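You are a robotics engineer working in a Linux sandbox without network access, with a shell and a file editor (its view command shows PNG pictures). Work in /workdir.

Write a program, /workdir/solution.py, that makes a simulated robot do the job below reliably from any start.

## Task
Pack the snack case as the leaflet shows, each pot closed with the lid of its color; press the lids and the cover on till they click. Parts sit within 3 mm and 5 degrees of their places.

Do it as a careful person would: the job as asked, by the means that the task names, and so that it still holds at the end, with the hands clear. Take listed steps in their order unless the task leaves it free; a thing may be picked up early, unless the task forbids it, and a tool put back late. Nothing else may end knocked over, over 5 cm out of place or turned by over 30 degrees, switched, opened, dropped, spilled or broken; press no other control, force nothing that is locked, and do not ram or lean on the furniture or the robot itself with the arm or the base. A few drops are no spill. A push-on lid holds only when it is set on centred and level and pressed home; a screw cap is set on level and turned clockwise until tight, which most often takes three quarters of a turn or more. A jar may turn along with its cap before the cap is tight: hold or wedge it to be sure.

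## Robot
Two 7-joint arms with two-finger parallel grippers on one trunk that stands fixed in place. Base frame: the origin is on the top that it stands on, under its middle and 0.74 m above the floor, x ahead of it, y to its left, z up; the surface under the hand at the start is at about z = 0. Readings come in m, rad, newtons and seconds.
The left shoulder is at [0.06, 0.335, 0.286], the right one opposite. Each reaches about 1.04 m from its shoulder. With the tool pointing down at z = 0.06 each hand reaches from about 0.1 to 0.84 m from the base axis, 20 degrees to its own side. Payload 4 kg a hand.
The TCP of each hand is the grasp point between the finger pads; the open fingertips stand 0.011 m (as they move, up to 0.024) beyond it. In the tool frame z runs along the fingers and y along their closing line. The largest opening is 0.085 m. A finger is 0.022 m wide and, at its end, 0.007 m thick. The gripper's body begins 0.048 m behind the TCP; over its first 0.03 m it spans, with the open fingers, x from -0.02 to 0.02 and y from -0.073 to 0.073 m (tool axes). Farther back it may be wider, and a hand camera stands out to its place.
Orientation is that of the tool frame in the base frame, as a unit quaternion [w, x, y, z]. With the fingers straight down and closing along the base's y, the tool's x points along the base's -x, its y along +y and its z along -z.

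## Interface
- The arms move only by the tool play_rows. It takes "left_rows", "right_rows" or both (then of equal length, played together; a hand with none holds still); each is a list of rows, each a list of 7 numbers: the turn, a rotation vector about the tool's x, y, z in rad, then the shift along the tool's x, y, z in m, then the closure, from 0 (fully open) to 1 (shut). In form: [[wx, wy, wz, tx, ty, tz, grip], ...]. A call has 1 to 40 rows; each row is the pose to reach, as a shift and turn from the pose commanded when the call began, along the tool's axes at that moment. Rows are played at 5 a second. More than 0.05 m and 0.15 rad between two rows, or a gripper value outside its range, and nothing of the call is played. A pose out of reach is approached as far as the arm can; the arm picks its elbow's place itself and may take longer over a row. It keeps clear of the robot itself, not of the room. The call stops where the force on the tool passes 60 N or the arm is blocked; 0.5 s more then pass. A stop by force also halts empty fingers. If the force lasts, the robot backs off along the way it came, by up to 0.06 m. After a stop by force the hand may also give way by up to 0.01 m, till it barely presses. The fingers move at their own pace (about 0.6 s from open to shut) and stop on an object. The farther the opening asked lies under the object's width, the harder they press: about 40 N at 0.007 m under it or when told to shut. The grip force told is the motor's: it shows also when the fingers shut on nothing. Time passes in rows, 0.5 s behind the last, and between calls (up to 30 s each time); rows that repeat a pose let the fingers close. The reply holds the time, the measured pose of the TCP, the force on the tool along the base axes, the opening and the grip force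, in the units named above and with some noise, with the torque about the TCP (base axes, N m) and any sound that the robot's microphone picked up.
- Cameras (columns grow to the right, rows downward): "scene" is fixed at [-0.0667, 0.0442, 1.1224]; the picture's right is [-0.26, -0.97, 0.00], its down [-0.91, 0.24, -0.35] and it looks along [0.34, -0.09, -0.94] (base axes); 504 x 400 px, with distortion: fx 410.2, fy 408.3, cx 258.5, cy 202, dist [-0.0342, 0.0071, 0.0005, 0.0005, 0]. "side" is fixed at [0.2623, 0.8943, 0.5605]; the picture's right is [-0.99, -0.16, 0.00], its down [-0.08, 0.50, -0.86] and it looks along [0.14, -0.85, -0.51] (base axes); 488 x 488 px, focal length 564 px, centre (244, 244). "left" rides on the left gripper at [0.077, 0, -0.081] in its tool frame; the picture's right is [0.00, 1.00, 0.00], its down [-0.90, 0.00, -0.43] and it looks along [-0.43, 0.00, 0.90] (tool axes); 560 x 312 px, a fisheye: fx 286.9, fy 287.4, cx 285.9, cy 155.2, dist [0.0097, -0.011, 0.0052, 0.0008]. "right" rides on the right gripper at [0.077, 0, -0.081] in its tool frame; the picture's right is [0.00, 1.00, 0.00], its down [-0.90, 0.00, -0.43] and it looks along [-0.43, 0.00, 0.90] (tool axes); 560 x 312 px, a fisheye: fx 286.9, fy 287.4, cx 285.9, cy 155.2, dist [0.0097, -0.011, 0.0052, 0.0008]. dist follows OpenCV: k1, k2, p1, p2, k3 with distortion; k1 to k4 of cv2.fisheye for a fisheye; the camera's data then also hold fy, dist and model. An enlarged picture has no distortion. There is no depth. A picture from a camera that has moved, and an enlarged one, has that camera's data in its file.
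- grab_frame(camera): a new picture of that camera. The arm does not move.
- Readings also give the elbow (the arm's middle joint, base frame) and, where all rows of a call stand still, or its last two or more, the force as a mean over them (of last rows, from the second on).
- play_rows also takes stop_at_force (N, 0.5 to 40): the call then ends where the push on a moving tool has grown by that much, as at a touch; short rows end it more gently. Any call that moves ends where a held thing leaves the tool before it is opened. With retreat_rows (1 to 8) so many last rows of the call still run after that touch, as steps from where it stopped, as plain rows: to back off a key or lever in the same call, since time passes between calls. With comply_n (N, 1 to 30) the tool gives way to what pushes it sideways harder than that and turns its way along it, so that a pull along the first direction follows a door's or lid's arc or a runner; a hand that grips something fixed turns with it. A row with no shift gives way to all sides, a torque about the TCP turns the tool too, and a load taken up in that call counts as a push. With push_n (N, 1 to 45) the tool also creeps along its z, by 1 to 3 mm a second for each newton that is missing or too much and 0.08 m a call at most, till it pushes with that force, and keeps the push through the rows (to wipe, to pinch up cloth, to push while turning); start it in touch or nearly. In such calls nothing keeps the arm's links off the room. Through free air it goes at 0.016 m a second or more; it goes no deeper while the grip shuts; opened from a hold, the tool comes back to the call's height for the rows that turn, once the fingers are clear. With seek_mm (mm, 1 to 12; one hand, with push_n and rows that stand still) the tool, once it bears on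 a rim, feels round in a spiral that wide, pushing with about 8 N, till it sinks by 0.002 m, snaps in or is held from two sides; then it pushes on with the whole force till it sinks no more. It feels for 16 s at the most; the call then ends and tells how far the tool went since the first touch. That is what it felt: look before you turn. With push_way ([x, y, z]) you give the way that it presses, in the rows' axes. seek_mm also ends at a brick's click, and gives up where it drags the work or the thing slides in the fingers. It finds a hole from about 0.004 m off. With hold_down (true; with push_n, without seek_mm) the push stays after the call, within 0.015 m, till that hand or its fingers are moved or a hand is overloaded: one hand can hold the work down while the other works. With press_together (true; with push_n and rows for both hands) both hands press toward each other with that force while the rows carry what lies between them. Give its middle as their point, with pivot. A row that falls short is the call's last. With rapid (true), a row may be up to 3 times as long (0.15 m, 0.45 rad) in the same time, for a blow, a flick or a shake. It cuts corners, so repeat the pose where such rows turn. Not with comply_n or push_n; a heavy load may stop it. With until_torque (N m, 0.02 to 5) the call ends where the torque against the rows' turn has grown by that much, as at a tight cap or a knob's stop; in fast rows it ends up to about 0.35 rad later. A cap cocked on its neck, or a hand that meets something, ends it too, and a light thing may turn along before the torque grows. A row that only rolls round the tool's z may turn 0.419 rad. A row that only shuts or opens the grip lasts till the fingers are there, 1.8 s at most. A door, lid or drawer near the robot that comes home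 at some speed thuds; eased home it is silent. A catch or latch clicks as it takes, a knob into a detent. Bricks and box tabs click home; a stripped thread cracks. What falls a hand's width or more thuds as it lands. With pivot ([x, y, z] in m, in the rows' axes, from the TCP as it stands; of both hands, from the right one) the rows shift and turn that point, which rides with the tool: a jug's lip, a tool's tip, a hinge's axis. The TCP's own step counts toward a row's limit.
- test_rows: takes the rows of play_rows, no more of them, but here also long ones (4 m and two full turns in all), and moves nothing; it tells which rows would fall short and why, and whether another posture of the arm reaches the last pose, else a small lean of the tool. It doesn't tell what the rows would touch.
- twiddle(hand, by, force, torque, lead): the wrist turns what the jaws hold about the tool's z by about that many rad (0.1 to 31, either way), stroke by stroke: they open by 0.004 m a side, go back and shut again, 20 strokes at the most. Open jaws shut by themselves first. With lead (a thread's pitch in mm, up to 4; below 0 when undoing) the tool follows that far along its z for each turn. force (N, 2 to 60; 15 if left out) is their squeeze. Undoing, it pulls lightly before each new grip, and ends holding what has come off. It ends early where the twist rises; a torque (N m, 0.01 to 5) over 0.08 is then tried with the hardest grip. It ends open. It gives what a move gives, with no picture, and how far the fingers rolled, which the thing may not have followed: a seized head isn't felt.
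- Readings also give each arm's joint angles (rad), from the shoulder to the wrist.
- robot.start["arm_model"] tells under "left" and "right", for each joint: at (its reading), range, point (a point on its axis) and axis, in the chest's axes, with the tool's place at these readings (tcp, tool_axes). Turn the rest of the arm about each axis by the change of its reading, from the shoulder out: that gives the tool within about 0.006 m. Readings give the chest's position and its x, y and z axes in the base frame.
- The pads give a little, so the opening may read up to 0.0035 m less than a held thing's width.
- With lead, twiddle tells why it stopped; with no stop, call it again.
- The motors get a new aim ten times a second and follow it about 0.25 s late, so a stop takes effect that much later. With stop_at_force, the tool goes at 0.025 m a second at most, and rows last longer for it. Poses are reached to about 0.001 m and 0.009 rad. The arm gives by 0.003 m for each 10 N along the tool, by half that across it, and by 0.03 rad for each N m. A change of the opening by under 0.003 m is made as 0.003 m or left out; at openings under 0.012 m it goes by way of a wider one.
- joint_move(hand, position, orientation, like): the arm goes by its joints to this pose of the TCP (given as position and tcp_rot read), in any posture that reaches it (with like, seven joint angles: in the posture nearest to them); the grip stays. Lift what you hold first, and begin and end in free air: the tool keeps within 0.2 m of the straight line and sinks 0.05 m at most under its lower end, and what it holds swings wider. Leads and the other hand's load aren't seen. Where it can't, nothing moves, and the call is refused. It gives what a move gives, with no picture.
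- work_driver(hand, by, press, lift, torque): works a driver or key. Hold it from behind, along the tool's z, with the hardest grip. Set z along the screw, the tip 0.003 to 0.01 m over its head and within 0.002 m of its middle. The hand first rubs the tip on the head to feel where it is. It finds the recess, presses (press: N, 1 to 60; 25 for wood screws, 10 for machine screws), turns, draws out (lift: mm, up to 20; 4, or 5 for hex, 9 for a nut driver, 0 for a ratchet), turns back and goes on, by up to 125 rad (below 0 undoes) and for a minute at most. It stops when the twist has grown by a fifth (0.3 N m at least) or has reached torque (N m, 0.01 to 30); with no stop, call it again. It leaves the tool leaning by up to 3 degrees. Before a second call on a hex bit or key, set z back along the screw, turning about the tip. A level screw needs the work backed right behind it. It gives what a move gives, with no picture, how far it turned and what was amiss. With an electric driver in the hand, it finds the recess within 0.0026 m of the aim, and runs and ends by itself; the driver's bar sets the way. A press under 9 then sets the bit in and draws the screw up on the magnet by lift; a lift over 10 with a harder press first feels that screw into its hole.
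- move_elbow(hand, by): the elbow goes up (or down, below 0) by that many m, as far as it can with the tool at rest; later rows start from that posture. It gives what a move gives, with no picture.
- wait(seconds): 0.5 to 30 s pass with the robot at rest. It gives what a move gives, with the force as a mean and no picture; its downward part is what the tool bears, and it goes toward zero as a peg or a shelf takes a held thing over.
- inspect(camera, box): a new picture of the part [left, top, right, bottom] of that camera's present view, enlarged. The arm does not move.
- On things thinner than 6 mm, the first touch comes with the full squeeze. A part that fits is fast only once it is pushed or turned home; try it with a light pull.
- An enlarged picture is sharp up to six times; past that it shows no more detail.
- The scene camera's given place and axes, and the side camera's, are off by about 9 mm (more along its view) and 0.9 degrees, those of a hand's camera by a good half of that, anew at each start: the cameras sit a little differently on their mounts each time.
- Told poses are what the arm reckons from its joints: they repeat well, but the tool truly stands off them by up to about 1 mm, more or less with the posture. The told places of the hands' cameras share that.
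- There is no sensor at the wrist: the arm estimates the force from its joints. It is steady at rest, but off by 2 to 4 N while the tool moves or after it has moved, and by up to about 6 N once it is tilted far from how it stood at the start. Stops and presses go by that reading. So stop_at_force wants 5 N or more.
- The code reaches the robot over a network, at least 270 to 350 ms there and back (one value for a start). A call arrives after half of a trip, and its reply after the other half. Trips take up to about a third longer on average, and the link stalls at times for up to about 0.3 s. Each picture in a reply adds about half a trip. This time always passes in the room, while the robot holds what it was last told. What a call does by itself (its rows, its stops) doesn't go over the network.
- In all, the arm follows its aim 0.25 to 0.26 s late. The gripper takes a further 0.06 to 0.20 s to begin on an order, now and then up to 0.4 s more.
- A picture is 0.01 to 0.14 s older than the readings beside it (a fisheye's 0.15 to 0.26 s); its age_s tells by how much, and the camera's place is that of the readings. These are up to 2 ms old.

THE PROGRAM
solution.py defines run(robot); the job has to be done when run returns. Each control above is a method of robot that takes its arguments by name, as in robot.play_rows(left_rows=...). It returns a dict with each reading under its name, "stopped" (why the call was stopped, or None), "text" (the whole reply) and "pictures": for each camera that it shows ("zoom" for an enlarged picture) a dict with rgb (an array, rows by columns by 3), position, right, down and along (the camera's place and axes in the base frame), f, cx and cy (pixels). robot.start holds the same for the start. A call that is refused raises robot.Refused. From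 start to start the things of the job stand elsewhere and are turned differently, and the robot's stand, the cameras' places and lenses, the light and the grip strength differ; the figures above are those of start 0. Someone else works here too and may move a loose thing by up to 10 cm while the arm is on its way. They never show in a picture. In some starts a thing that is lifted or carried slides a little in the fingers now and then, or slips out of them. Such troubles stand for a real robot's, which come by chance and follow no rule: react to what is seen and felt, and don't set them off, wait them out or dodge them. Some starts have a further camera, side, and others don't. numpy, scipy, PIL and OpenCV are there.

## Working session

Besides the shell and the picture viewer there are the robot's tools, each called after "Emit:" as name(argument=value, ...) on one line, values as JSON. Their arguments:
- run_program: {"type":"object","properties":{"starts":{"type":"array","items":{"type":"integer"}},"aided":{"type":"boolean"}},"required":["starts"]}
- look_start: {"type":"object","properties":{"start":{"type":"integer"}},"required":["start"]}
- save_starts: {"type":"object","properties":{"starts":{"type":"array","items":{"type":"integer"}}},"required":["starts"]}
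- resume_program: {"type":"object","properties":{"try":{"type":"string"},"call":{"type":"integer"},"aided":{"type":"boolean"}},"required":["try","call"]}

Start 0 reads:
t: 0.0
left_position: [0.4401, 0.1323, 0.2931]
left_tcp_rot: [0.0, 0.0, 1.0, 0.0]
left_wrist_force: [0.0, 0.0, 0.0]
left_torque: [0.0, 0.0, 0.0]
left_grip_width: 0.0851
left_gripper_force: 0.1
left_joint angles: [0.009, 0.379, -0.672, 1.524, 0.239, 1.323, 2.436]
left_elbow: [0.212, 0.3349, 0.678]
right_position: [0.4297, -0.1644, 0.308]
right_tcp_rot: [0.0, 0.0, 1.0, 0.0]
right_wrist_force: [0.0, 0.0, 0.0]
right_torque: [0.0, 0.0, 0.0]
right_grip_width: 0.0851
right_gripper_force: 0.1
right_joint angles: [-0.089, 0.312, -0.688, 1.56, 0.201, 1.342, 2.522]
right_elbow: [0.1841, -0.3478, 0.688]
chest position: [-0.0, 0.0, 0.2857]
chest axes: [[1.0, 0.0004, 0.0], [-0.0004, 1.0, 0.0], [0.0, 0.0, 1.0]]
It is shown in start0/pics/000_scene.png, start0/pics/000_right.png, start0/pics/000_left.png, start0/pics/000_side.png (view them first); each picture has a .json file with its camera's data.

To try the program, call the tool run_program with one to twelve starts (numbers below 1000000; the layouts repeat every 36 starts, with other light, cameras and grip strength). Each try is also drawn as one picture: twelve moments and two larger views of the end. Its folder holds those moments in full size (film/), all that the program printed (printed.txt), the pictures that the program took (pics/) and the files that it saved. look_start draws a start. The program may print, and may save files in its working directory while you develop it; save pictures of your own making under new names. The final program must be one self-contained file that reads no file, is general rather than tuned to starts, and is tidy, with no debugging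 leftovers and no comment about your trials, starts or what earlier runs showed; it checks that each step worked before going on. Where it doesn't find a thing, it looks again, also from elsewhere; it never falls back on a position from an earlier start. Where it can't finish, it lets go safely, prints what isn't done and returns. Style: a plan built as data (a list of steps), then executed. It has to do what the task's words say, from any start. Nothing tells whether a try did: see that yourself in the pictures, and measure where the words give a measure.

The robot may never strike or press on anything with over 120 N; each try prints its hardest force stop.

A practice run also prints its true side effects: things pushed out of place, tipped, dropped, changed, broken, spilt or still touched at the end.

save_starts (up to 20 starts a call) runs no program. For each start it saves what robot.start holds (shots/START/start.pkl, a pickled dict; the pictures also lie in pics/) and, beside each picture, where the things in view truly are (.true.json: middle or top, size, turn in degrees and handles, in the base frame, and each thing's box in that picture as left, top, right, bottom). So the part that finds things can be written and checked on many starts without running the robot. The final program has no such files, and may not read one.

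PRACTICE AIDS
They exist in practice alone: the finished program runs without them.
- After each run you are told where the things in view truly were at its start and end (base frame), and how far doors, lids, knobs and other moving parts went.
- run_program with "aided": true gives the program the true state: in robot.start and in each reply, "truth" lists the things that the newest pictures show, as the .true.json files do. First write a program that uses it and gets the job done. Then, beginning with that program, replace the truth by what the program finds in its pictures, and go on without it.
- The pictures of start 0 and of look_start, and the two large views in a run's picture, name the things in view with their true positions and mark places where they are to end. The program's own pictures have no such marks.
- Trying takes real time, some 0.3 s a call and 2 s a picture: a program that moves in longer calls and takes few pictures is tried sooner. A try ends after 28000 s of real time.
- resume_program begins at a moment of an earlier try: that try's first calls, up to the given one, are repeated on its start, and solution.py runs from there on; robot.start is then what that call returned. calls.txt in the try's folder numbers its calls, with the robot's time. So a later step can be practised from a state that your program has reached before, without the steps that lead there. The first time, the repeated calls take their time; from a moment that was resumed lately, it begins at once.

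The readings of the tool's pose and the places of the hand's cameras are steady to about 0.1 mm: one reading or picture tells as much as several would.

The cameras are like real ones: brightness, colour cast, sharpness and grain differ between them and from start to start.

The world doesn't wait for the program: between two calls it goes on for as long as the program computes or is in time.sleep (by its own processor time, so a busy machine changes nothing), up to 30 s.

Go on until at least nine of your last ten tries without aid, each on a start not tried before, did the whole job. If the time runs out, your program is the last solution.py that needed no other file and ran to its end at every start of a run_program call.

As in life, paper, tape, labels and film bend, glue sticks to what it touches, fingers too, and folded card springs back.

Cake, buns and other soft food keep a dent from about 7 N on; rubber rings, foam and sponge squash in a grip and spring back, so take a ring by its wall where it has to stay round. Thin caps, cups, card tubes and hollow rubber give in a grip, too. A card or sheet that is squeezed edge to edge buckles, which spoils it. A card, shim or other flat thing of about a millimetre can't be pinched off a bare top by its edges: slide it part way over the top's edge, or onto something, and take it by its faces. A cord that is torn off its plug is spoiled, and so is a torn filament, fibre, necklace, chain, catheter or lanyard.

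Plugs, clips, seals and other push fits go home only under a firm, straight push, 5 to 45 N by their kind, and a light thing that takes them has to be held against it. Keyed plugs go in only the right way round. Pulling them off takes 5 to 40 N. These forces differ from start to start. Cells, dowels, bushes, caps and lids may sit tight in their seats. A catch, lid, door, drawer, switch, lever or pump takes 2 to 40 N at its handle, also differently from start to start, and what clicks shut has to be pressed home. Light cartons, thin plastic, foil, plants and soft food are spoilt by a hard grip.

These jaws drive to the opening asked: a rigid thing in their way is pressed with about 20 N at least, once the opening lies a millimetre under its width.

```bash
cd /workdir; ls -laR . | head -50; for f in start0/pics/*.json; do echo $f; cat $f; echo; done; nproc; free -g; python3 -V; pip list 2>/dev/null
```

```text
.:
total 16
drwxr-xr-x  4 agent agent 4096 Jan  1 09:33 .
drwxr-xr-x 22 root  root  4096 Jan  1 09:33 ..
drwxr-xr-x  2 agent agent 4096 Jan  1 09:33 pics
drwxr-xr-x  3 agent agent 4096 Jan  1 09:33 start0

./pics:
total 8
drwxr-xr-x 2 agent agent 4096 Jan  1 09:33 .
drwxr-xr-x 4 agent agent 4096 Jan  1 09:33 ..

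./start0:
total 12
drwxr-xr-x 3 agent agent 4096 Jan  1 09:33 .
drwxr-xr-x 4 agent agent 4096 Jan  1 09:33 ..
drwxr-xr-x 2 agent agent 4096 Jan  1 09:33 pics

./start0/pics:
total 1104
drwxr-xr-x 2 agent agent   4096 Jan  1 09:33 .
drwxr-xr-x 3 agent agent   4096 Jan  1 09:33 ..
-rw-r--r-- 1 agent agent    269 Jan  1  1970 000_left.json
-rw-r--r-- 1 agent agent 243887 Jan  1  1970 000_left.png
-rw-r--r-- 1 agent agent    272 Jan  1  1970 000_right.json
-rw-r--r-- 1 agent agent 229497 Jan  1  1970 000_right.png
-rw-r--r-- 1 agent agent    277 Jan  1  1970 000_scene.json
-rw-r--r-- 1 agent agent 274066 Jan  1  1970 000_scene.png
-rw-r--r-- 1 agent agent    197 Jan  1  1970 000_side.json
-rw-r--r-- 1 agent agent 350073 Jan  1  1970 000_side.png
start0/pics/000_left.json
{"position": [0.3629, 0.132, 0.3754], "right": [-0.0008, 1.0, -0.0018], "down": [0.9024, 0.0014, 0.431], "along": [0.431, -0.0013, -0.9024], "f": 286.9, "cx": 285.9, "cy": 155.2, "fy": 287.4, "dist": [0.0097, -0.011, 0.0052, 0.0008], "model": "fisheye", "age_s": 0.219}
start0/pics/000_right.json
{"position": [0.3539, -0.1645, 0.3895], "right": [-0.001, 1.0, -0.0009], "down": [0.9023, 0.0013, 0.4311], "along": [0.4311, -0.0003, -0.9023], "f": 286.9, "cx": 285.9, "cy": 155.2, "fy": 287.4, "dist": [0.0097, -0.011, 0.0052, 0.0008], "model": "fisheye", "age_s": 0.214}
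start0/pics/000_scene.json
{"position": [-0.0667, 0.0442, 1.1224], "right": [-0.2586, -0.966, 0.0], "down": [-0.9053, 0.2424, -0.3488], "along": [0.3369, -0.0902, -0.9372], "f": 410.2, "cx": 258.5, "cy": 202.0, "fy": 408.3, "dist": [-0.0342, 0.0071, 0.0005, 0.0005, 0], "model": "radial", "age_s": 0.023}
start0/pics/000_side.json
{"position": [0.2623, 0.8943, 0.5605], "right": [-0.987, -0.1606, 0.0], "down": [-0.0814, 0.5003, -0.862], "along": [0.1385, -0.8508, -0.5069], "f": 563.9, "cx": 244.0, "cy": 244.0, "age_s": 0.024}
2
               total        used        free      shared  buff/cache   available
Mem:               3           0           3           0           0           3
Swap:              0           0           0
Python 3.13.15
```

View /workdir/start0/pics/000_scene.png

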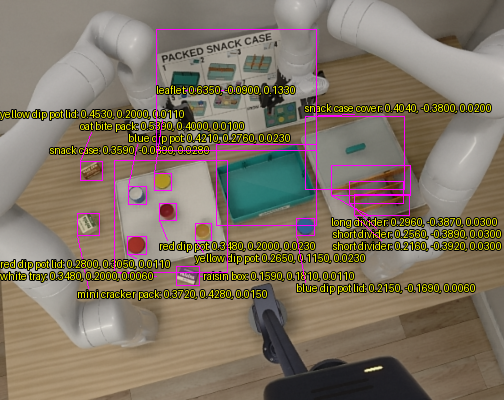

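View /workdir/start0/pics/000_right.png

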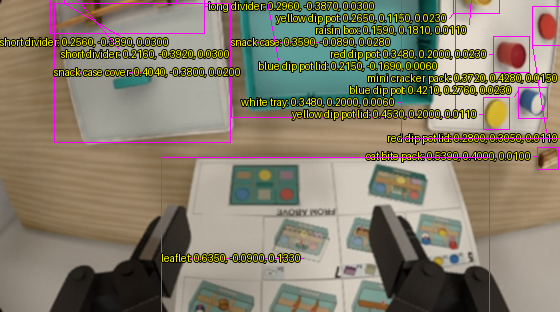

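View /workdir/start0/pics/000_left.png

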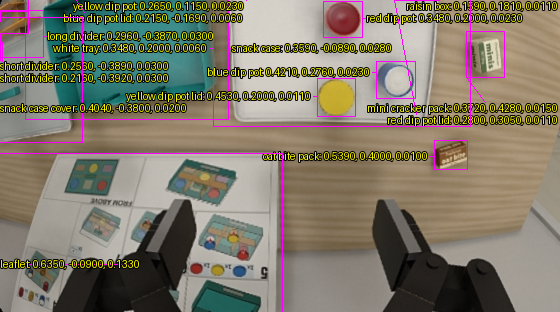

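View /workdir/start0/pics/000_side.png

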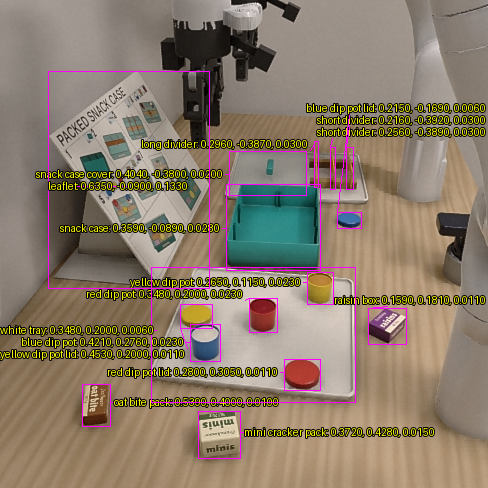

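Emit:
save_starts(starts=[0,1,2,3,4,5,6,7,8,9,10,11,12,13,14,15,16,17,18,19])

```text
shots/0: start.pkl, pics/000_scene.true.json, pics/000_right.true.json, pics/000_left.true.json, pics/000_side.true.json
shots/1: start.pkl, pics/000_scene.true.json, pics/000_right.true.json, pics/000_left.true.json, pics/000_side.true.json
shots/2: start.pkl, pics/000_scene.true.json, pics/000_right.true.json, pics/000_left.true.json, pics/000_side.true.json
shots/3: start.pkl, pics/000_scene.true.json, pics/000_right.true.json, pics/000_left.true.json, pics/000_side.true.json
shots/4: start.pkl, pics/000_scene.true.json, pics/000_right.true.json, pics/000_left.true.json, pics/000_side.true.json
shots/5: start.pkl, pics/000_scene.true.json, pics/000_right.true.json, pics/000_left.true.json, pics/000_side.true.json
shots/6: start.pkl, pics/000_scene.true.json, pics/000_right.true.json, pics/000_left.true.json, pics/000_side.true.json
shots/7: start.pkl, pics/000_scene.true.json, pics/000_right.true.json, pics/000_left.true.json, pics/000_side.true.json
shots/8: start.pkl, pics/000_scene.true.json, pics/000_right.true.json, pics/000_left.true.json, pics/000_side.true.json
shots/9: start.pkl, pics/000_scene.true.json, pics/000_right.true.json, pics/000_left.true.json, pics/000_side.true.json
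shots/10: start.pkl, pics/000_scene.true.json, pics/000_right.true.json, pics/000_left.true.json, pics/000_side.true.json
shots/11: start.pkl, pics/000_scene.true.json, pics/000_right.true.json, pics/000_left.true.json, pics/000_side.true.json
shots/12: start.pkl, pics/000_scene.true.json, pics/000_right.true.json, pics/000_left.true.json, pics/000_side.true.json
shots/13: start.pkl, pics/000_scene.true.json, pics/000_right.true.json, pics/000_left.true.json, pics/000_side.true.json
shots/14: start.pkl, pics/000_scene.true.json, pics/000_right.true.json, pics/000_left.true.json, pics/000_side.true.json
shots/15: start.pkl, pics/000_scene.true.json, pics/000_right.true.json, pics/000_left.true.json, pics/000_side.true.json
shots/16: start.pkl, pics/000_scene.true.json, pics/000_right.true.json, pics/000_left.true.json, pics/000_side.true.json
shots/17: start.pkl, pics/000_scene.true.json, pics/000_right.true.json, pics/000_left.true.json, pics/000_side.true.json
shots/18: start.pkl, pics/000_scene.true.json, pics/000_right.true.json, pics/000_left.true.json, pics/000_side.true.json
shots/19: start.pkl, pics/000_scene.true.json, pics/000_right.true.json, pics/000_left.true.json, pics/000_side.true.json
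```

```bash
cd /workdir; python3 -c "
import numpy, scipy, PIL, cv2
print(numpy.__version__, scipy.__version__, PIL.__version__, cv2.__version__)
"; python3 -c "import matplotlib" ; python3 -c "import torch"; python3 -c "import sklearn"; python3 -c "import numba"; which gcc; ls shots shots/0 shots/0/*
```

```text
2.3.5 1.16.1 12.3.0 4.12.0
shots/0/start.pkl

shots:
0
1
10
11
12
13
14
15
16
17
18
19
2
3
4
5
6
7
8
9

shots/0:
pics
start.pkl

shots/0/pics:
000_left.json
000_left.png
000_left.true.json
000_right.json
000_right.png
000_right.true.json
000_scene.json
000_scene.png
000_scene.true.json
000_side.json
000_side.png
000_side.true.jsonTraceback (most recent call last):
  File "<string>", line 1, in <module>
    import matplotlib
ModuleNotFoundError: No module named 'matplotlib'
Traceback (most recent call last):
  File "<string>", line 1, in <module>
    import torch
ModuleNotFoundError: No module named 'torch'
Traceback (most recent call last):
  File "<string>", line 1, in <module>
    import sklearn
ModuleNotFoundError: No module named 'sklearn'
Traceback (most recent call last):
  File "<string>", line 1, in <module>
    import numba
ModuleNotFoundError: No module named 'numba'
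which: no gcc in (/usr/local/sbin:/usr/local/bin:/usr/sbin:/usr/bin:/sbin:/bin)
```

Emit:
save_starts(starts=[20,21,22,23,24,25,26,27,28,29,30,31,32,33,34,35])

```text
shots/20: start.pkl, pics/000_scene.true.json, pics/000_right.true.json, pics/000_left.true.json, pics/000_side.true.json
shots/21: start.pkl, pics/000_scene.true.json, pics/000_right.true.json, pics/000_left.true.json, pics/000_side.true.json
shots/22: start.pkl, pics/000_scene.true.json, pics/000_right.true.json, pics/000_left.true.json, pics/000_side.true.json
shots/23: start.pkl, pics/000_scene.true.json, pics/000_right.true.json, pics/000_left.true.json, pics/000_side.true.json
shots/24: start.pkl, pics/000_scene.true.json, pics/000_right.true.json, pics/000_left.true.json, pics/000_side.true.json
shots/25: start.pkl, pics/000_scene.true.json, pics/000_right.true.json, pics/000_left.true.json, pics/000_side.true.json
shots/26: start.pkl, pics/000_scene.true.json, pics/000_right.true.json, pics/000_left.true.json, pics/000_side.true.json
shots/27: start.pkl, pics/000_scene.true.json, pics/000_right.true.json, pics/000_left.true.json, pics/000_side.true.json
shots/28: start.pkl, pics/000_scene.true.json, pics/000_right.true.json, pics/000_left.true.json, pics/000_side.true.json
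shots/29: start.pkl, pics/000_scene.true.json, pics/000_right.true.json, pics/000_left.true.json, pics/000_side.true.json
shots/30: start.pkl, pics/000_scene.true.json, pics/000_right.true.json, pics/000_left.true.json, pics/000_side.true.json
shots/31: start.pkl, pics/000_scene.true.json, pics/000_right.true.json, pics/000_left.true.json, pics/000_side.true.json
shots/32: start.pkl, pics/000_scene.true.json, pics/000_right.true.json, pics/000_left.true.json, pics/000_side.true.json
shots/33: start.pkl, pics/000_scene.true.json, pics/000_right.true.json, pics/000_left.true.json, pics/000_side.true.json
shots/34: start.pkl, pics/000_scene.true.json, pics/000_right.true.json, pics/000_left.true.json, pics/000_side.true.json
shots/35: start.pkl, pics/000_scene.true.json, pics/000_right.true.json, pics/000_left.true.json, pics/000_side.true.json
```

```bash
cd /workdir; cat shots/0/pics/000_scene.true.json; echo; python3 -c "
import pickle
d=pickle.load(open('shots/0/start.pkl','rb'))
for k,v in d.items():
    if k=='pictures':
        for c,p in v.items(): print(c,{a:(b if a!='rgb' else b.shape) for a,b in p.items()})
    else: print(k,repr(v))
"
```

```text
{"time_s": 0.0, "things": [{"name": "snack case", "centre": [0.359, -0.089, 0.028], "size": [0.246, 0.166, 0.056], "yaw": -87.0, "tilt": 0, "foot_top_z": [0.0, 0.056], "box": [216, 144, 316, 225]}, {"name": "long divider", "centre": [0.296, -0.387, 0.03], "size": [0.238, 0.003, 0.042], "yaw": -86.0, "tilt": 0, "foot_top_z": [0.009, 0.051], "box": [331, 165, 410, 195]}, {"name": "short divider", "centre": [0.256, -0.389, 0.03], "size": [0.158, 0.003, 0.042], "yaw": -86.0, "tilt": 0, "foot_top_z": [0.009, 0.051], "box": [349, 181, 403, 203]}, {"name": "short divider", "centre": [0.216, -0.392, 0.03], "size": [0.158, 0.003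, 0.042], "yaw": -86.0, "tilt": 0, "foot_top_z": [0.009, 0.051], "box": [354, 194, 409, 215]}, {"name": "red dip pot", "centre": [0.348, 0.2, 0.023], "size": [0.042, 0.042, 0.036], "yaw": -90.0, "tilt": 0, "foot_top_z": [0.005, 0.041], "box": [159, 203, 176, 220]}, {"name": "yellow dip pot", "centre": [0.265, 0.115, 0.023], "size": [0.042, 0.042, 0.036], "yaw": -123.0, "tilt": 0, "foot_top_z": [0.005, 0.041], "box": [195, 223, 211, 240]}, {"name": "blue dip pot", "centre": [0.421, 0.276, 0.023], "size": [0.042, 0.042, 0.036], "yaw": -159.0, "tilt": 0, "foot_top_z": [0.005, 0.041], "box": [128, 186, 146, 204]}, {"name": "raisin box", "centre": [0.159, 0.181, 0.011], "size": [0.05, 0.036, 0.022], "yaw": -122.0, "tilt": 0, "foot_top_z": [0.0, 0.022], "box": [176, 266, 199, 285]}, {"name": "mini cracker pack", "centre": [0.372, 0.428, 0.015], "size": [0.046, 0.042, 0.03], "yaw": 18.0, "tilt": 0, "foot_top_z": [0.0, 0.03], "box": [77, 213, 99, 235]}, {"name": "oat bite pack", "centre": [0.539, 0.4, 0.01], "size": [0.054, 0.03, 0.02], "yaw": 108.0, "tilt": 0, "foot_top_z": [0.0, 0.02], "box": [80, 161, 102, 180]}, {"name": "red dip pot lid", "centre": [0.28, 0.305, 0.011], "size": [0.049, 0.049, 0.011], "yaw": 81.0, "tilt": 0, "foot_top_z": [0.005, 0.016], "box": [127, 236, 146, 254]}, {"name": "yellow dip pot lid", "centre": [0.453, 0.2, 0.011], "size": [0.049, 0.049, 0.011], "yaw": -13.0, "tilt": 0, "foot_top_z": [0.005, 0.016], "box": [154, 173, 171, 190]}, {"name": "blue dip pot lid", "centre": [0.215, -0.169, 0.006], "size": [0.049, 0.049, 0.011], "yaw": 79.0, "tilt": 0, "foot_top_z": [0.0, 0.011], "box": [296, 218, 314, 235]}, {"name": "snack case cover", "centre": [0.404, -0.38, 0.02], "size": [0.253, 0.173, 0.03], "yaw": -86.0, "tilt": 0, "foot_top_z": [0.005, 0.035],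 "box": [305, 116, 404, 189]}, {"name": "leaflet", "centre": [0.635, -0.09, 0.133], "size": [0.42, 0.193, 0.265], "yaw": -90.0, "tilt": 0, "foot_top_z": [0.0, 0.265], "box": [156, 29, 316, 150]}, {"name": "white tray", "centre": [0.348, 0.2, 0.006], "size": [0.28, 0.28, 0.012], "yaw": -90.0, "tilt": 0, "foot_top_z": [0.0, 0.012], "box": [114, 160, 227, 272]}]}
stopped None
text 't: 0.0\nleft_position: [0.4401, 0.1323, 0.2931]\nleft_tcp_rot: [0.0, 0.0, 1.0, 0.0]\nleft_wrist_force: [0.0, 0.0, 0.0]\nleft_torque: [0.0, 0.0, 0.0]\nleft_grip_width: 0.0851\nleft_gripper_force: 0.1\nleft_joint angles: [0.009, 0.379, -0.672, 1.524, 0.239, 1.323, 2.436]\nleft_elbow: [0.212, 0.3349, 0.678]\nright_position: [0.4297, -0.1644, 0.308]\nright_tcp_rot: [0.0, 0.0, 1.0, 0.0]\nright_wrist_force: [0.0, 0.0, 0.0]\nright_torque: [0.0, 0.0, 0.0]\nright_grip_width: 0.0851\nright_gripper_force: 0.1\nright_joint angles: [-0.089, 0.312, -0.688, 1.56, 0.201, 1.342, 2.522]\nright_elbow: [0.1841, -0.3478, 0.688]\nchest position: [-0.0, 0.0, 0.2857]\nchest axes: [[1.0, 0.0004, 0.0], [-0.0004, 1.0, 0.0], [0.0, 0.0, 1.0]]'
t 0.0
left_position [0.4401, 0.1323, 0.2931]
left_tcp_rot [0.0, 0.0, 1.0, 0.0]
left_wrist_force [0.0, 0.0, 0.0]
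left_torque [0.0, 0.0, 0.0]
left_grip_width 0.0851
left_gripper_force 0.1
left_joint angles [0.009, 0.379, -0.672, 1.524, 0.239, 1.323, 2.436]
left_elbow [0.212, 0.3349, 0.678]
right_position [0.4297, -0.1644, 0.308]
right_tcp_rot [0.0, 0.0, 1.0, 0.0]
right_wrist_force [0.0, 0.0, 0.0]
right_torque [0.0, 0.0, 0.0]
right_grip_width 0.0851
right_gripper_force 0.1
right_joint angles [-0.089, 0.312, -0.688, 1.56, 0.201, 1.342, 2.522]
right_elbow [0.1841, -0.3478, 0.688]
chest position [-0.0, 0.0, 0.2857]
chest axes [[1.0, 0.0004, 0.0], [-0.0004, 1.0, 0.0], [0.0, 0.0, 1.0]]
scene {'position': array([-0.0667,  0.0442,  1.1224]), 'right': array([-0.2586, -0.966 ,  0.    ]), 'down': array([-0.9053,  0.2424, -0.3488]), 'along': array([ 0.3369, -0.0902, -0.9372]), 'f': 410.2, 'cx': 258.5, 'cy': 202.0, 'fy': 408.3, 'dist': array([-0.0342,  0.0071,  0.0005,  0.0005,  0.    ]), 'model': 'radial', 'age_s': 0.023, 'rgb': (400, 504, 3)}
right {'position': array([ 0.3539, -0.1645,  0.3895]), 'right': array([-1.e-03,  1.e+00, -9.e-04]), 'down': array([0.9023, 0.0013, 0.4311]), 'along': array([ 4.311e-01, -3.000e-04, -9.023e-01]), 'f': 286.9, 'cx': 285.9, 'cy': 155.2, 'fy': 287.4, 'dist': array([ 0.0097, -0.011 ,  0.0052,  0.0008]), 'model': 'fisheye', 'age_s': 0.214, 'rgb': (312, 560, 3)}
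left {'position': array([0.3629, 0.132 , 0.3754]), 'right': array([-8.0e-04,  1.0e+00, -1.8e-03]), 'down': array([0.9024, 0.0014, 0.431 ]), 'along': array([ 0.431 , -0.0013, -0.9024]), 'f': 286.9, 'cx': 285.9, 'cy': 155.2, 'fy': 287.4, 'dist': array([ 0.0097, -0.011 ,  0.0052,  0.0008]), 'model': 'fisheye', 'age_s': 0.219, 'rgb': (312, 560, 3)}
side {'position': array([0.2623, 0.8943, 0.5605]), 'right': array([-0.987 , -0.1606,  0.    ]), 'down': array([-0.0814,  0.5003, -0.862 ]), 'along': array([ 0.1385, -0.8508, -0.5069]), 'f': 563.9, 'cx': 244.0, 'cy': 244.0, 'age_s': 0.024, 'rgb': (488, 488, 3)}
arm_model {'left': {'at': [0.0089, 0.37926, -0.67248, 1.52315, 0.23963, 1.32244, 2.43648], 'range': [[-3.05433, 3.05433], [-2.19911, 2.19911], [-3.05433, 3.05433], [0.03491, 2.53073], [-3.05433, 3.05433], [-2.04204, 2.04204], [-3.05433, 3.05433]], 'point': [[0.06, 0.33, -0.1283], [0.06, 0.3354, 0.0], [0.138, 0.3411, 0.1955], [0.2121, 0.3354, 0.3924], [0.3622, 0.1994, 0.3428], [0.4403, 0.1327, 0.3168], [0.4402, 0.1324, 0.1493]], 'axis': [[0.0, 0.0, -1.0], [0.0089, 1.0, 0.0], [0.3702, -0.0033, 0.929], [0.5855, 0.7772, -0.2306], [0.738, -0.6287, -0.2451], [0.6484, 0.7613, -0.0005], [0.0003, -0.0009, -1.0]], 'slides': [False, False, False, False, False, False, False], 'tcp': [0.4402, 0.1323, 0.0073], 'tool_axes': [[-1.0, 0.0004, -0.0003], [0.0004, 1.0, -0.0009], [0.0003, -0.0009, -1.0]]}, 'right': {'at': [-0.08866, 0.31172, -0.68714, 1.55998, 0.20141, 1.34181, 2.5213], 'range': [[-3.05433, 3.05433], [-2.19911, 2.19911], [-3.05433, 3.05433], [0.03491, 2.53073], [-3.05433, 3.05433], [-2.04204, 2.04204], [-3.05433, 3.05433]], 'point': [[0.06, -0.33, -0.1283], [0.0595, -0.3354, 0.0], [0.1232, -0.3474, 0.2003], [0.1841, -0.3479, 0.4018], [0.3459, -0.2246, 0.3557], [0.4297, -0.1645, 0.3317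], [0.4297, -0.1644, 0.1642]], 'axis': [[0.0, 0.0, 1.0], [0.0886, 0.9961, 0.0], [-0.3055, 0.0272, -0.9518], [-0.5328, 0.8236, 0.1945], [-0.7924, -0.5663, 0.2268], [-0.5815, 0.8136, -0.0003], [-0.0004, 0.0001, 1.0]], 'slides': [False, False, False, False, False, False, False], 'tcp': [0.4297, -0.1644, 0.0222], 'tool_axes': [[-1.0, -0.0001, -0.0004], [-0.0001, 1.0, -0.0001], [0.0004, -0.0001, -1.0]]}}
```

```bash
cd /workdir; mkdir -p dev/view; cat > dev/dump.py <<'E'
import json,pickle,glob,sys
import numpy as np
for s in range(36):
    d=pickle.load(open(f'shots/{s}/start.pkl','rb'))
    print('==',s,list(d['pictures']),d['left_position'],d['right_position'],d['chest position'],d['pictures']['scene']['position'],d['pictures']['scene']['rgb'].shape,d['pictures']['left']['rgb'].shape, d['pictures']['left']['f'])
    t=json.load(open(f'shots/{s}/pics/000_scene.true.json'))['things']
    if s<8:
      for o in t: print('   ',o['name'],o['centre'],o['size'],o['yaw'],o['tilt'],o['foot_top_z'])
E
python3 dev/dump.py
python3 - <<'E'
import cv2,numpy as np
for k in range(3):
    ims=[cv2.resize(cv2.imread(f'/workdir/shots/{s}/pics/000_scene.png'),(504,400)) for s in range(k*12,k*12+12)]
    cv2.imwrite(f'/workdir/dev/view/sc{k}.png',np.vstack([np.hstack(ims[i*4:i*4+4]) for i in range(3)]))
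E
```

```text
== 0 ['scene', 'right', 'left', 'side'] [0.4401, 0.1323, 0.2931] [0.4297, -0.1644, 0.308] [-0.0, 0.0, 0.2857] [-0.0667  0.0442  1.1224] (400, 504, 3) (312, 560, 3) 286.9
    snack case [0.359, -0.089, 0.028] [0.246, 0.166, 0.056] -87.0 0 [0.0, 0.056]
    long divider [0.296, -0.387, 0.03] [0.238, 0.003, 0.042] -86.0 0 [0.009, 0.051]
    short divider [0.256, -0.389, 0.03] [0.158, 0.003, 0.042] -86.0 0 [0.009, 0.051]
    short divider [0.216, -0.392, 0.03] [0.158, 0.003, 0.042] -86.0 0 [0.009, 0.051]
    red dip pot [0.348, 0.2, 0.023] [0.042, 0.042, 0.036] -90.0 0 [0.005, 0.041]
    yellow dip pot [0.265, 0.115, 0.023] [0.042, 0.042, 0.036] -123.0 0 [0.005, 0.041]
    blue dip pot [0.421, 0.276, 0.023] [0.042, 0.042, 0.036] -159.0 0 [0.005, 0.041]
    raisin box [0.159, 0.181, 0.011] [0.05, 0.036, 0.022] -122.0 0 [0.0, 0.022]
    mini cracker pack [0.372, 0.428, 0.015] [0.046, 0.042, 0.03] 18.0 0 [0.0, 0.03]
    oat bite pack [0.539, 0.4, 0.01] [0.054, 0.03, 0.02] 108.0 0 [0.0, 0.02]
    red dip pot lid [0.28, 0.305, 0.011] [0.049, 0.049, 0.011] 81.0 0 [0.005, 0.016]
    yellow dip pot lid [0.453, 0.2, 0.011] [0.049, 0.049, 0.011] -13.0 0 [0.005, 0.016]
    blue dip pot lid [0.215, -0.169, 0.006] [0.049, 0.049, 0.011] 79.0 0 [0.0, 0.011]
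    snack case cover [0.404, -0.38, 0.02] [0.253, 0.173, 0.03] -86.0 0 [0.005, 0.035]
    leaflet [0.635, -0.09, 0.133] [0.42, 0.193, 0.265] -90.0 0 [0.0, 0.265]
    white tray [0.348, 0.2, 0.006] [0.28, 0.28, 0.012] -90.0 0 [0.0, 0.012]
== 1 ['scene', 'right', 'left', 'side'] [0.4401, 0.1326, 0.3287] [0.5026, -0.3613, 0.2918] [-0.0002, 0.0001, 0.2858] [-0.0525  0.0618  1.088 ] (400, 504, 3) (312, 560, 3) 286.9
    snack case [0.361, -0.099, 0.028] [0.246, 0.166, 0.056] -92.0 0 [0.0, 0.056]
    long divider [0.298, -0.404, 0.03] [0.238, 0.003, 0.042] -90.0 0 [0.009, 0.051]
    short divider [0.258, -0.404, 0.03] [0.158, 0.003, 0.042] -90.0 0 [0.009, 0.051]
    short divider [0.218, -0.403, 0.03] [0.158, 0.003, 0.042] -90.0 0 [0.009, 0.051]
    red dip pot [0.36, 0.223, 0.023] [0.042, 0.042, 0.036] -89.0 0 [0.005, 0.041]
    yellow dip pot [0.361, 0.138, 0.023] [0.042, 0.042, 0.036] -89.0 0 [0.005, 0.041]
    blue dip pot [0.321, 0.299, 0.023] [0.042, 0.042, 0.036] -6.0 0 [0.005, 0.041]
    raisin box [0.448, 0.194, 0.016] [0.05, 0.036, 0.022] -113.0 0 [0.005, 0.027]
    mini cracker pack [0.449, 0.28, 0.02] [0.046, 0.042, 0.03] 148.0 0 [0.005, 0.035]
    oat bite pack [0.171, 0.111, 0.01] [0.054, 0.03, 0.02] 52.0 0 [0.0, 0.02]
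    red dip pot lid [0.218, 0.032, 0.006] [0.049, 0.049, 0.011] 153.0 0 [0.0, 0.011]
    yellow dip pot lid [0.269, 0.155, 0.011] [0.049, 0.049, 0.011] 109.0 0 [0.005, 0.016]
    blue dip pot lid [0.225, -0.157, 0.006] [0.049, 0.049, 0.011] -70.0 0 [0.0, 0.011]
    snack case cover [0.407, -0.404, 0.02] [0.253, 0.173, 0.03] -90.0 0 [0.005, 0.035]
    white tray [0.343, -0.404, 0.012] [0.28, 0.32, 0.023] -90.0 0 [0.0, 0.023]
    white tray [0.36, 0.223, 0.006] [0.28, 0.28, 0.012] -89.0 0 [0.0, 0.012]
== 2 ['scene', 'right', 'left', 'side'] [0.4709, 0.4139, 0.3339] [0.4502, -0.0933, 0.2851] [0.0, 0.0002, 0.2857] [ 0.0468 -0.044   1.1626] (400, 504, 3) (312, 560, 3) 286.9
    snack case [0.355, -0.04, 0.028] [0.246, 0.166, 0.056] -90.0 0 [0.0, 0.056]
    long divider [0.295, -0.346, 0.03] [0.238, 0.003, 0.042] -96.0 0 [0.009, 0.051]
    short divider [0.255, -0.342, 0.03] [0.158, 0.003, 0.042] -96.0 0 [0.009, 0.051]
    short divider [0.215, -0.338, 0.03] [0.158, 0.003, 0.042] -96.0 0 [0.009, 0.051]
    red dip pot [0.331, 0.25, 0.023] [0.042, 0.042, 0.036] -91.0 0 [0.005, 0.041]
    yellow dip pot [0.213, -0.019, 0.018] [0.042, 0.042, 0.036] -82.0 0 [0.0, 0.036]
    blue dip pot [0.376, 0.333, 0.023] [0.042, 0.042, 0.036] -132.0 0 [0.005, 0.041]
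    raisin box [0.496, 0.022, 0.011] [0.05, 0.036, 0.022] 81.0 0 [0.0, 0.022]
    mini cracker pack [0.503, 0.338, 0.015] [0.046, 0.042, 0.03] -62.0 0 [0.0, 0.03]
    oat bite pack [0.603, 0.43, 0.01] [0.054, 0.03, 0.02] -32.0 0 [0.0, 0.02]
    red dip pot lid [0.166, 0.271, 0.006] [0.049, 0.049, 0.011] 122.0 0 [0.0, 0.011]
    yellow dip pot lid [0.41, 0.241, 0.011] [0.049, 0.049, 0.011] 158.0 0 [0.005, 0.016]
    blue dip pot lid [0.22, 0.141, 0.011] [0.049, 0.049, 0.011] 131.0 0 [0.005, 0.016]
    snack case cover [0.403, -0.357, 0.02] [0.253, 0.173, 0.03] -96.0 0 [0.005, 0.035]
    leaflet [0.64, -0.062, 0.133] [0.42, 0.193, 0.265] -89.0 0 [0.0, 0.265]
    white tray [0.331, 0.25, 0.006] [0.28, 0.28, 0.012] -91.0 0 [0.0, 0.012]
== 3 ['scene', 'right', 'left', 'side'] [0.5059, 0.3841, 0.2486] [0.4493, -0.0961, 0.2471] [0.0, 0.0, 0.2857] [-0.0366  0.0093  1.1236] (400, 504, 3) (312, 560, 3) 286.9
    snack case [0.355, -0.04, 0.028] [0.246, 0.166, 0.056] -90.0 0 [0.0, 0.056]
    long divider [0.303, -0.329, 0.03] [0.238, 0.003, 0.042] -87.0 0 [0.009, 0.051]
    short divider [0.263, -0.332, 0.03] [0.158, 0.003, 0.042] -87.0 0 [0.009, 0.051]
    short divider [0.223, -0.334, 0.03] [0.158, 0.003, 0.042] -87.0 0 [0.009, 0.051]
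    red dip pot [0.365, 0.25, 0.023] [0.042, 0.042, 0.036] -88.0 0 [0.005, 0.041]
    yellow dip pot [0.102, 0.14, 0.018] [0.042, 0.042, 0.036] 2.0 0 [0.0, 0.036]
    blue dip pot [0.362, 0.335, 0.023] [0.042, 0.042, 0.036] -88.0 0 [0.005, 0.041]
    raisin box [0.48, 0.206, 0.016] [0.05, 0.036, 0.022] 101.0 0 [0.005, 0.027]
    mini cracker pack [0.23, -0.004, 0.015] [0.046, 0.042, 0.03] 96.0 0 [0.0, 0.03]
    oat bite pack [0.483, 0.438, 0.01] [0.054, 0.03, 0.02] 158.0 0 [0.0, 0.02]
    red dip pot lid [0.336, 0.438, 0.006] [0.049, 0.049, 0.011] 22.0 0 [0.0, 0.011]
    yellow dip pot lid [0.254, 0.356, 0.011] [0.049, 0.049, 0.011] -136.0 0 [0.005, 0.016]
    blue dip pot lid [0.334, 0.174, 0.011] [0.049, 0.049, 0.011] 127.0 0 [0.005, 0.016]
    snack case cover [0.411, -0.323, 0.02] [0.253, 0.173, 0.03] -87.0 0 [0.005, 0.035]
    leaflet [0.641, -0.079, 0.133] [0.42, 0.193, 0.265] -91.0 0 [0.0, 0.265]
    white tray [0.365, 0.25, 0.006] [0.28, 0.28, 0.012] -88.0 0 [0.0, 0.012]
== 4 ['scene', 'right', 'left', 'side'] [0.4379, 0.141, 0.279] [0.4939, -0.2263, 0.2629] [0.0, -0.0001, 0.2858] [-0.0086  0.1215  1.1046] (400, 504, 3) (312, 560, 3) 286.9
    snack case [0.377, -0.141, 0.028] [0.246, 0.166, 0.056] -88.0 0 [0.0, 0.056]
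    long divider [0.313, -0.427, 0.03] [0.238, 0.003, 0.042] -92.0 0 [0.009, 0.051]
    short divider [0.273, -0.425, 0.03] [0.158, 0.003, 0.042] -92.0 0 [0.009, 0.051]
    short divider [0.233, -0.424, 0.03] [0.158, 0.003, 0.042] -92.0 0 [0.009, 0.051]
    red dip pot [0.345, 0.155, 0.023] [0.042, 0.042, 0.036] -90.0 0 [0.005, 0.041]
    yellow dip pot [0.237, -0.065, 0.018] [0.042, 0.042, 0.036] 43.0 0 [0.0, 0.036]
    blue dip pot [0.308, 0.063, 0.023] [0.042, 0.042, 0.036] 80.0 0 [0.005, 0.041]
    raisin box [0.433, 0.07, 0.016] [0.05, 0.036, 0.022] -85.0 0 [0.005, 0.027]
    mini cracker pack [0.513, 0.125, 0.015] [0.046, 0.042, 0.03] 12.0 0 [0.0, 0.03]
    oat bite pack [0.285, 0.365, 0.01] [0.054, 0.03, 0.02] -24.0 0 [0.0, 0.02]
    red dip pot lid [0.556, 0.227, 0.006] [0.049, 0.049, 0.011] 86.0 0 [0.0, 0.011]
    yellow dip pot lid [0.237, 0.216, 0.011] [0.049, 0.049, 0.011] -77.0 0 [0.005, 0.016]
    blue dip pot lid [0.13, 0.072, 0.006] [0.049, 0.049, 0.011] -162.0 0 [0.0, 0.011]
    snack case cover [0.422, -0.43, 0.02] [0.253, 0.173, 0.03] -92.0 0 [0.005, 0.035]
    leaflet [0.643, -0.178, 0.133] [0.42, 0.193, 0.265] -88.0 0 [0.0, 0.265]
    white tray [0.345, 0.155, 0.006] [0.28, 0.28, 0.012] -90.0 0 [0.0, 0.012]
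== 5 ['scene', 'right', 'left', 'side'] [0.4924, 0.3882, 0.2793] [0.4497, -0.0985, 0.2639] [-0.0001, -0.0, 0.2857] [ 0.1331 -0.1357  1.0973] (400, 504, 3) (312, 560, 3) 286.9
    snack case [0.334, 0.006, 0.028] [0.246, 0.166, 0.056] -95.0 0 [0.0, 0.056]
    long divider [0.3, -0.299, 0.03] [0.238, 0.003, 0.042] -93.0 0 [0.009, 0.051]
    short divider [0.26, -0.297, 0.03] [0.158, 0.003, 0.042] -93.0 0 [0.009, 0.051]
    short divider [0.22, -0.295, 0.03] [0.158, 0.003, 0.042] -93.0 0 [0.009, 0.051]
    red dip pot [0.345, 0.305, 0.023] [0.042, 0.042, 0.036] -90.0 0 [0.005, 0.041]
    yellow dip pot [0.616, 0.274, 0.018] [0.042, 0.042, 0.036] 58.0 0 [0.0, 0.036]
    blue dip pot [0.251, 0.321, 0.023] [0.042, 0.042, 0.036] 95.0 0 [0.005, 0.041]
    raisin box [0.53, 0.249, 0.011] [0.05, 0.036, 0.022] -8.0 0 [0.0, 0.022]
    mini cracker pack [0.449, 0.406, 0.02] [0.046, 0.042, 0.03] -136.0 0 [0.005, 0.035]
    oat bite pack [0.365, 0.199, 0.015] [0.054, 0.03, 0.02] -81.0 0 [0.005, 0.025]
    red dip pot lid [0.16, 0.275, 0.006] [0.049, 0.049, 0.011] -106.0 0 [0.0, 0.011]
    yellow dip pot lid [0.087, 0.105, 0.006] [0.049, 0.049, 0.011] 23.0 0 [0.0, 0.011]
    blue dip pot lid [0.17, 0.11, 0.006] [0.049, 0.049, 0.011] -12.0 0 [0.0, 0.011]
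    snack case cover [0.409, -0.304, 0.02] [0.253, 0.173, 0.03] -93.0 0 [0.005, 0.035]
    leaflet [0.638, -0.002, 0.133] [0.42, 0.193, 0.265] -88.0 0 [0.0, 0.265]
    white tray [0.345, 0.305, 0.006] [0.28, 0.28, 0.012] -90.0 0 [0.0, 0.012]
== 6 ['scene', 'right', 'left', 'side'] [0.4299, 0.3328, 0.2665] [0.3755, -0.0226, 0.2788] [0.0, -0.0002, 0.2858] [-0.2185  0.1573  1.426 ] (400, 504, 3) (312, 560, 3) 286.9
    snack case [0.348, -0.017, 0.028] [0.246, 0.166, 0.056] -91.0 0 [0.0, 0.056]
    long divider [0.306, -0.305, 0.03] [0.238, 0.003, 0.042] -88.0 0 [0.009, 0.051]
    short divider [0.266, -0.306, 0.03] [0.158, 0.003, 0.042] -88.0 0 [0.009, 0.051]
    short divider [0.226, -0.307, 0.03] [0.158, 0.003, 0.042] -88.0 0 [0.009, 0.051]
    red dip pot [0.346, 0.303, 0.023] [0.042, 0.042, 0.036] -90.0 0 [0.005, 0.041]
    yellow dip pot [0.145, 0.231, 0.018] [0.042, 0.042, 0.036] 178.0 0 [0.0, 0.036]
    blue dip pot [0.345, 0.388, 0.023] [0.042, 0.042, 0.036] -90.0 0 [0.005, 0.041]
    raisin box [0.573, 0.292, 0.011] [0.05, 0.036, 0.022] 112.0 0 [0.0, 0.022]
    mini cracker pack [0.068, 0.223, 0.015] [0.046, 0.042, 0.03] 70.0 0 [0.0, 0.03]
    oat bite pack [0.46, 0.517, 0.01] [0.054, 0.03, 0.02] -137.0 0 [0.0, 0.02]
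    red dip pot lid [0.141, 0.427, 0.006] [0.049, 0.049, 0.011] 2.0 0 [0.0, 0.011]
    yellow dip pot lid [0.445, 0.379, 0.011] [0.049, 0.049, 0.011] -33.0 0 [0.005, 0.016]
    blue dip pot lid [0.147, -0.095, 0.006] [0.049, 0.049, 0.011] -53.0 0 [0.0, 0.011]
    snack case cover [0.415, -0.302, 0.02] [0.253, 0.173, 0.03] -88.0 0 [0.005, 0.035]
    white tray [0.346, 0.303, 0.006] [0.28, 0.28, 0.012] -90.0 0 [0.0, 0.012]
    leaflet [0.635, 0.01, 0.133] [0.42, 0.193, 0.265] -90.0 0 [0.0, 0.265]
== 7 ['scene', 'right', 'left', 'side'] [0.4378, 0.3222, 0.2833] [0.5355, -0.0918, 0.2734] [-0.0, 0.0002, 0.286] [0.0104 0.0815 1.109 ] (400, 504, 3) (312, 560, 3) 286.9
    snack case [0.362, -0.08, 0.028] [0.246, 0.166, 0.056] -89.0 0 [0.0, 0.056]
    long divider [0.297, -0.387, 0.03] [0.238, 0.003, 0.042] -86.0 0 [0.009, 0.051]
    short divider [0.257, -0.39, 0.03] [0.158, 0.003, 0.042] -86.0 0 [0.009, 0.051]
    short divider [0.217, -0.393, 0.03] [0.158, 0.003, 0.042] -86.0 0 [0.009, 0.051]
    red dip pot [0.345, 0.205, 0.023] [0.042, 0.042, 0.036] -90.0 0 [0.005, 0.041]
    yellow dip pot [0.433, 0.138, 0.023] [0.042, 0.042, 0.036] -114.0 0 [0.005, 0.041]
    blue dip pot [0.368, 0.297, 0.023] [0.042, 0.042, 0.036] -117.0 0 [0.005, 0.041]
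    raisin box [0.489, 0.005, 0.011] [0.05, 0.036, 0.022] -108.0 0 [0.0, 0.022]
    mini cracker pack [0.588, 0.165, 0.015] [0.046, 0.042, 0.03] 94.0 0 [0.0, 0.03]
    oat bite pack [0.526, 0.395, 0.01] [0.054, 0.03, 0.02] -162.0 0 [0.0, 0.02]
    red dip pot lid [0.049, 0.141, 0.006] [0.049, 0.049, 0.011] -160.0 0 [0.0, 0.011]
    yellow dip pot lid [0.179, -0.066, 0.006] [0.049, 0.049, 0.011] -74.0 0 [0.0, 0.011]
    blue dip pot lid [0.263, 0.197, 0.011] [0.049, 0.049, 0.011] 131.0 0 [0.005, 0.016]
    snack case cover [0.405, -0.379, 0.02] [0.253, 0.173, 0.03] -86.0 0 [0.005, 0.035]
    leaflet [0.637, -0.114, 0.133] [0.42, 0.193, 0.265] -89.0 0 [0.0, 0.265]
    white tray [0.345, 0.205, 0.006] [0.28, 0.28, 0.012] -90.0 0 [0.0, 0.012]
== 8 ['scene', 'right', 'left', 'side'] [0.5332, 0.4425, 0.3005] [0.4594, -0.0297, 0.2509] [0.0001, 0.0001, 0.2856] [ 0.0507 -0.0394  1.1289] (400, 504, 3) (312, 560, 3) 286.9
== 9 ['scene', 'right', 'left', 'side'] [0.497, 0.5137, 0.3021] [0.3711, 0.0553, 0.2798] [-0.0001, -0.0001, 0.2858] [ 0.3112 -0.1984  1.4984] (400, 504, 3) (312, 560, 3) 286.9
== 10 ['scene', 'right', 'left', 'side'] [0.5041, 0.2026, 0.2734] [0.507, -0.1973, 0.2813] [0.0001, 0.0001, 0.2857] [-0.1057  0.0724  1.4442] (400, 504, 3) (312, 560, 3) 286.9
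== 11 ['scene', 'right', 'left', 'side'] [0.4827, 0.3996, 0.2547] [0.3756, -0.0144, 0.2619] [0.0, 0.0001, 0.2859] [-0.0628  0.0165  1.1081] (400, 504, 3) (312, 560, 3) 286.9
== 12 ['scene', 'right', 'left', 'side'] [0.4236, 0.1779, 0.2646] [0.4398, -0.1356, 0.3055] [0.0001, -0.0001, 0.286] [0.1698 0.0151 1.1681] (400, 504, 3) (312, 560, 3) 286.9
== 13 ['scene', 'right', 'left', 'side'] [0.4403, 0.1337, 0.3457] [0.5032, -0.2053, 0.2958] [-0.0001, 0.0001, 0.2857] [-0.0456  0.1367  1.1203] (400, 504, 3) (312, 560, 3) 286.9
== 14 ['scene', 'right', 'left', 'side'] [0.4289, 0.4573, 0.3485] [0.3756, 0.0179, 0.2764] [-0.0, -0.0, 0.2859] [0.3876 0.0164 1.518 ] (400, 504, 3) (312, 560, 3) 286.9
== 15 ['scene', 'right', 'left', 'side'] [0.4475, 0.1056, 0.2732] [0.5343, -0.4235, 0.2575] [0.0, 0.0001, 0.2856] [0.0818 0.0847 1.0742] (400, 504, 3) (312, 560, 3) 286.9
== 16 ['scene', 'right', 'left', 'side'] [0.4994, 0.3795, 0.2492] [0.3617, -0.1032, 0.3515] [-0.0, -0.0, 0.2857] [ 0.4923 -0.4134  1.4463] (400, 504, 3) (312, 560, 3) 286.9
== 17 ['scene', 'right', 'left', 'side'] [0.4905, 0.3911, 0.2952] [0.444, -0.12, 0.2638] [0.0, 0.0001, 0.2859] [ 0.1611 -0.1008  1.1804] (400, 504, 3) (312, 560, 3) 286.9
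== 18 ['scene', 'right', 'left', 'side'] [0.5411, 0.0509, 0.356] [0.2262, -0.6266, 0.343] [0.0, 0.0, 0.2858] [ 0.063  -0.153   1.1246] (400, 504, 3) (312, 560, 3) 286.9
== 19 ['scene', 'right', 'left', 'side'] [0.5357, 0.0902, 0.294] [0.524, -0.4345, 0.305] [-0.0, -0.0001, 0.2856] [ 0.0357 -0.0368  1.1376] (400, 504, 3) (312, 560, 3) 286.9
== 20 ['scene', 'right', 'left', 'side'] [0.3872, 0.2474, 0.3432] [0.4289, -0.165, 0.341] [0.0001, 0.0002, 0.2857] [-0.1824 -0.1197  1.4704] (400, 504, 3) (312, 560, 3) 286.9
== 21 ['scene', 'right', 'left', 'side'] [0.4304, 0.1638, 0.2978] [0.4665, -0.2793, 0.3079] [-0.0001, 0.0001, 0.2858] [-0.0066 -0.1952  1.1508] (400, 504, 3) (312, 560, 3) 286.9
== 22 ['scene', 'right', 'left', 'side'] [0.4009, 0.2271, 0.331] [0.4392, -0.1363, 0.3396] [0.0, -0.0001, 0.2859] [-0.0643  0.0386  1.1024] (400, 504, 3) (312, 560, 3) 286.9
== 23 ['scene', 'right', 'left', 'side'] [0.3668, 0.2774, 0.335] [0.4519, -0.0861, 0.2639] [-0.0001, 0.0001, 0.2857] [0.0449 0.1573 1.1222] (400, 504, 3) (312, 560, 3) 286.9
== 24 ['scene', 'right', 'left', 'side'] [0.4048, 0.2167, 0.3018] [0.4278, -0.1691, 0.3062] [0.0002, -0.0001, 0.2857] [ 0.142  -0.0953  1.1421] (400, 504, 3) (312, 560, 3) 286.9
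== 25 ['scene', 'right', 'left', 'side'] [0.4991, 0.2154, 0.2946] [0.4316, -0.1596, 0.3475] [0.0, -0.0002, 0.2858] [0.0656 0.1161 1.1377] (400, 504, 3) (312, 560, 3) 286.9
== 26 ['scene', 'right', 'left', 'side'] [0.4371, 0.3996, 0.2841] [0.4531, -0.0822, 0.3394] [0.0001, 0.0001, 0.2858] [-0.0649  0.0366  1.0894] (400, 504, 3) (312, 560, 3) 286.9
== 27 ['scene', 'right', 'left', 'side'] [0.4372, 0.1414, 0.2856] [0.4185, -0.1908, 0.3496] [-0.0001, -0.0001, 0.2857] [0.0608 0.0071 1.1226] (400, 504, 3) (312, 560, 3) 286.9
== 28 ['scene', 'right', 'left', 'side'] [0.5426, -0.0337, 0.3291] [0.4186, -0.4857, 0.3233] [-0.0002, -0.0002, 0.2859] [-0.2486 -0.2154  1.4636] (400, 504, 3) (312, 560, 3) 286.9
== 29 ['scene', 'right', 'left', 'side'] [0.4217, 0.1832, 0.332] [0.4595, -0.2905, 0.3123] [0.0002, -0.0001, 0.2859] [ 0.1414 -0.0073  1.1808] (400, 504, 3) (312, 560, 3) 286.9
== 30 ['scene', 'right', 'left', 'side'] [0.4777, 0.2589, 0.2866] [0.4999, -0.2124, 0.254] [-0.0, -0.0001, 0.2858] [-0.0018  0.0426  1.1379] (400, 504, 3) (312, 560, 3) 286.9
== 31 ['scene', 'right', 'left', 'side'] [0.4218, 0.183, 0.3178] [0.4824, -0.2506, 0.2695] [-0.0002, 0.0001, 0.2856] [-0.0234 -0.2415  1.1604] (400, 504, 3) (312, 560, 3) 286.9
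== 32 ['scene', 'right', 'left', 'side'] [0.443, 0.124, 0.2629] [0.4496, -0.3051, 0.3087] [0.0002, 0.0, 0.2858] [-0.0878 -0.1249  1.1602] (400, 504, 3) (312, 560, 3) 286.9
== 33 ['scene', 'right', 'left', 'side'] [0.4344, 0.1501, 0.2984] [0.4648, -0.2816, 0.2712] [0.0, 0.0001, 0.2858] [-0.0155  0.2027  1.0824] (400, 504, 3) (312, 560, 3) 286.9
== 34 ['scene', 'right', 'left', 'side'] [0.4639, 0.5925, 0.2709] [0.376, -0.003, 0.2542] [0.0001, -0.0, 0.2857] [0.1676 0.0814 1.1839] (400, 504, 3) (312, 560, 3) 286.9
== 35 ['scene', 'right', 'left', 'side'] [0.5406, 0.055, 0.323] [0.4472, -0.3089, 0.2919] [0.0001, -0.0001, 0.286] [-0.1433 -0.1404  1.0685] (400, 504, 3) (312, 560, 3) 286.9
```

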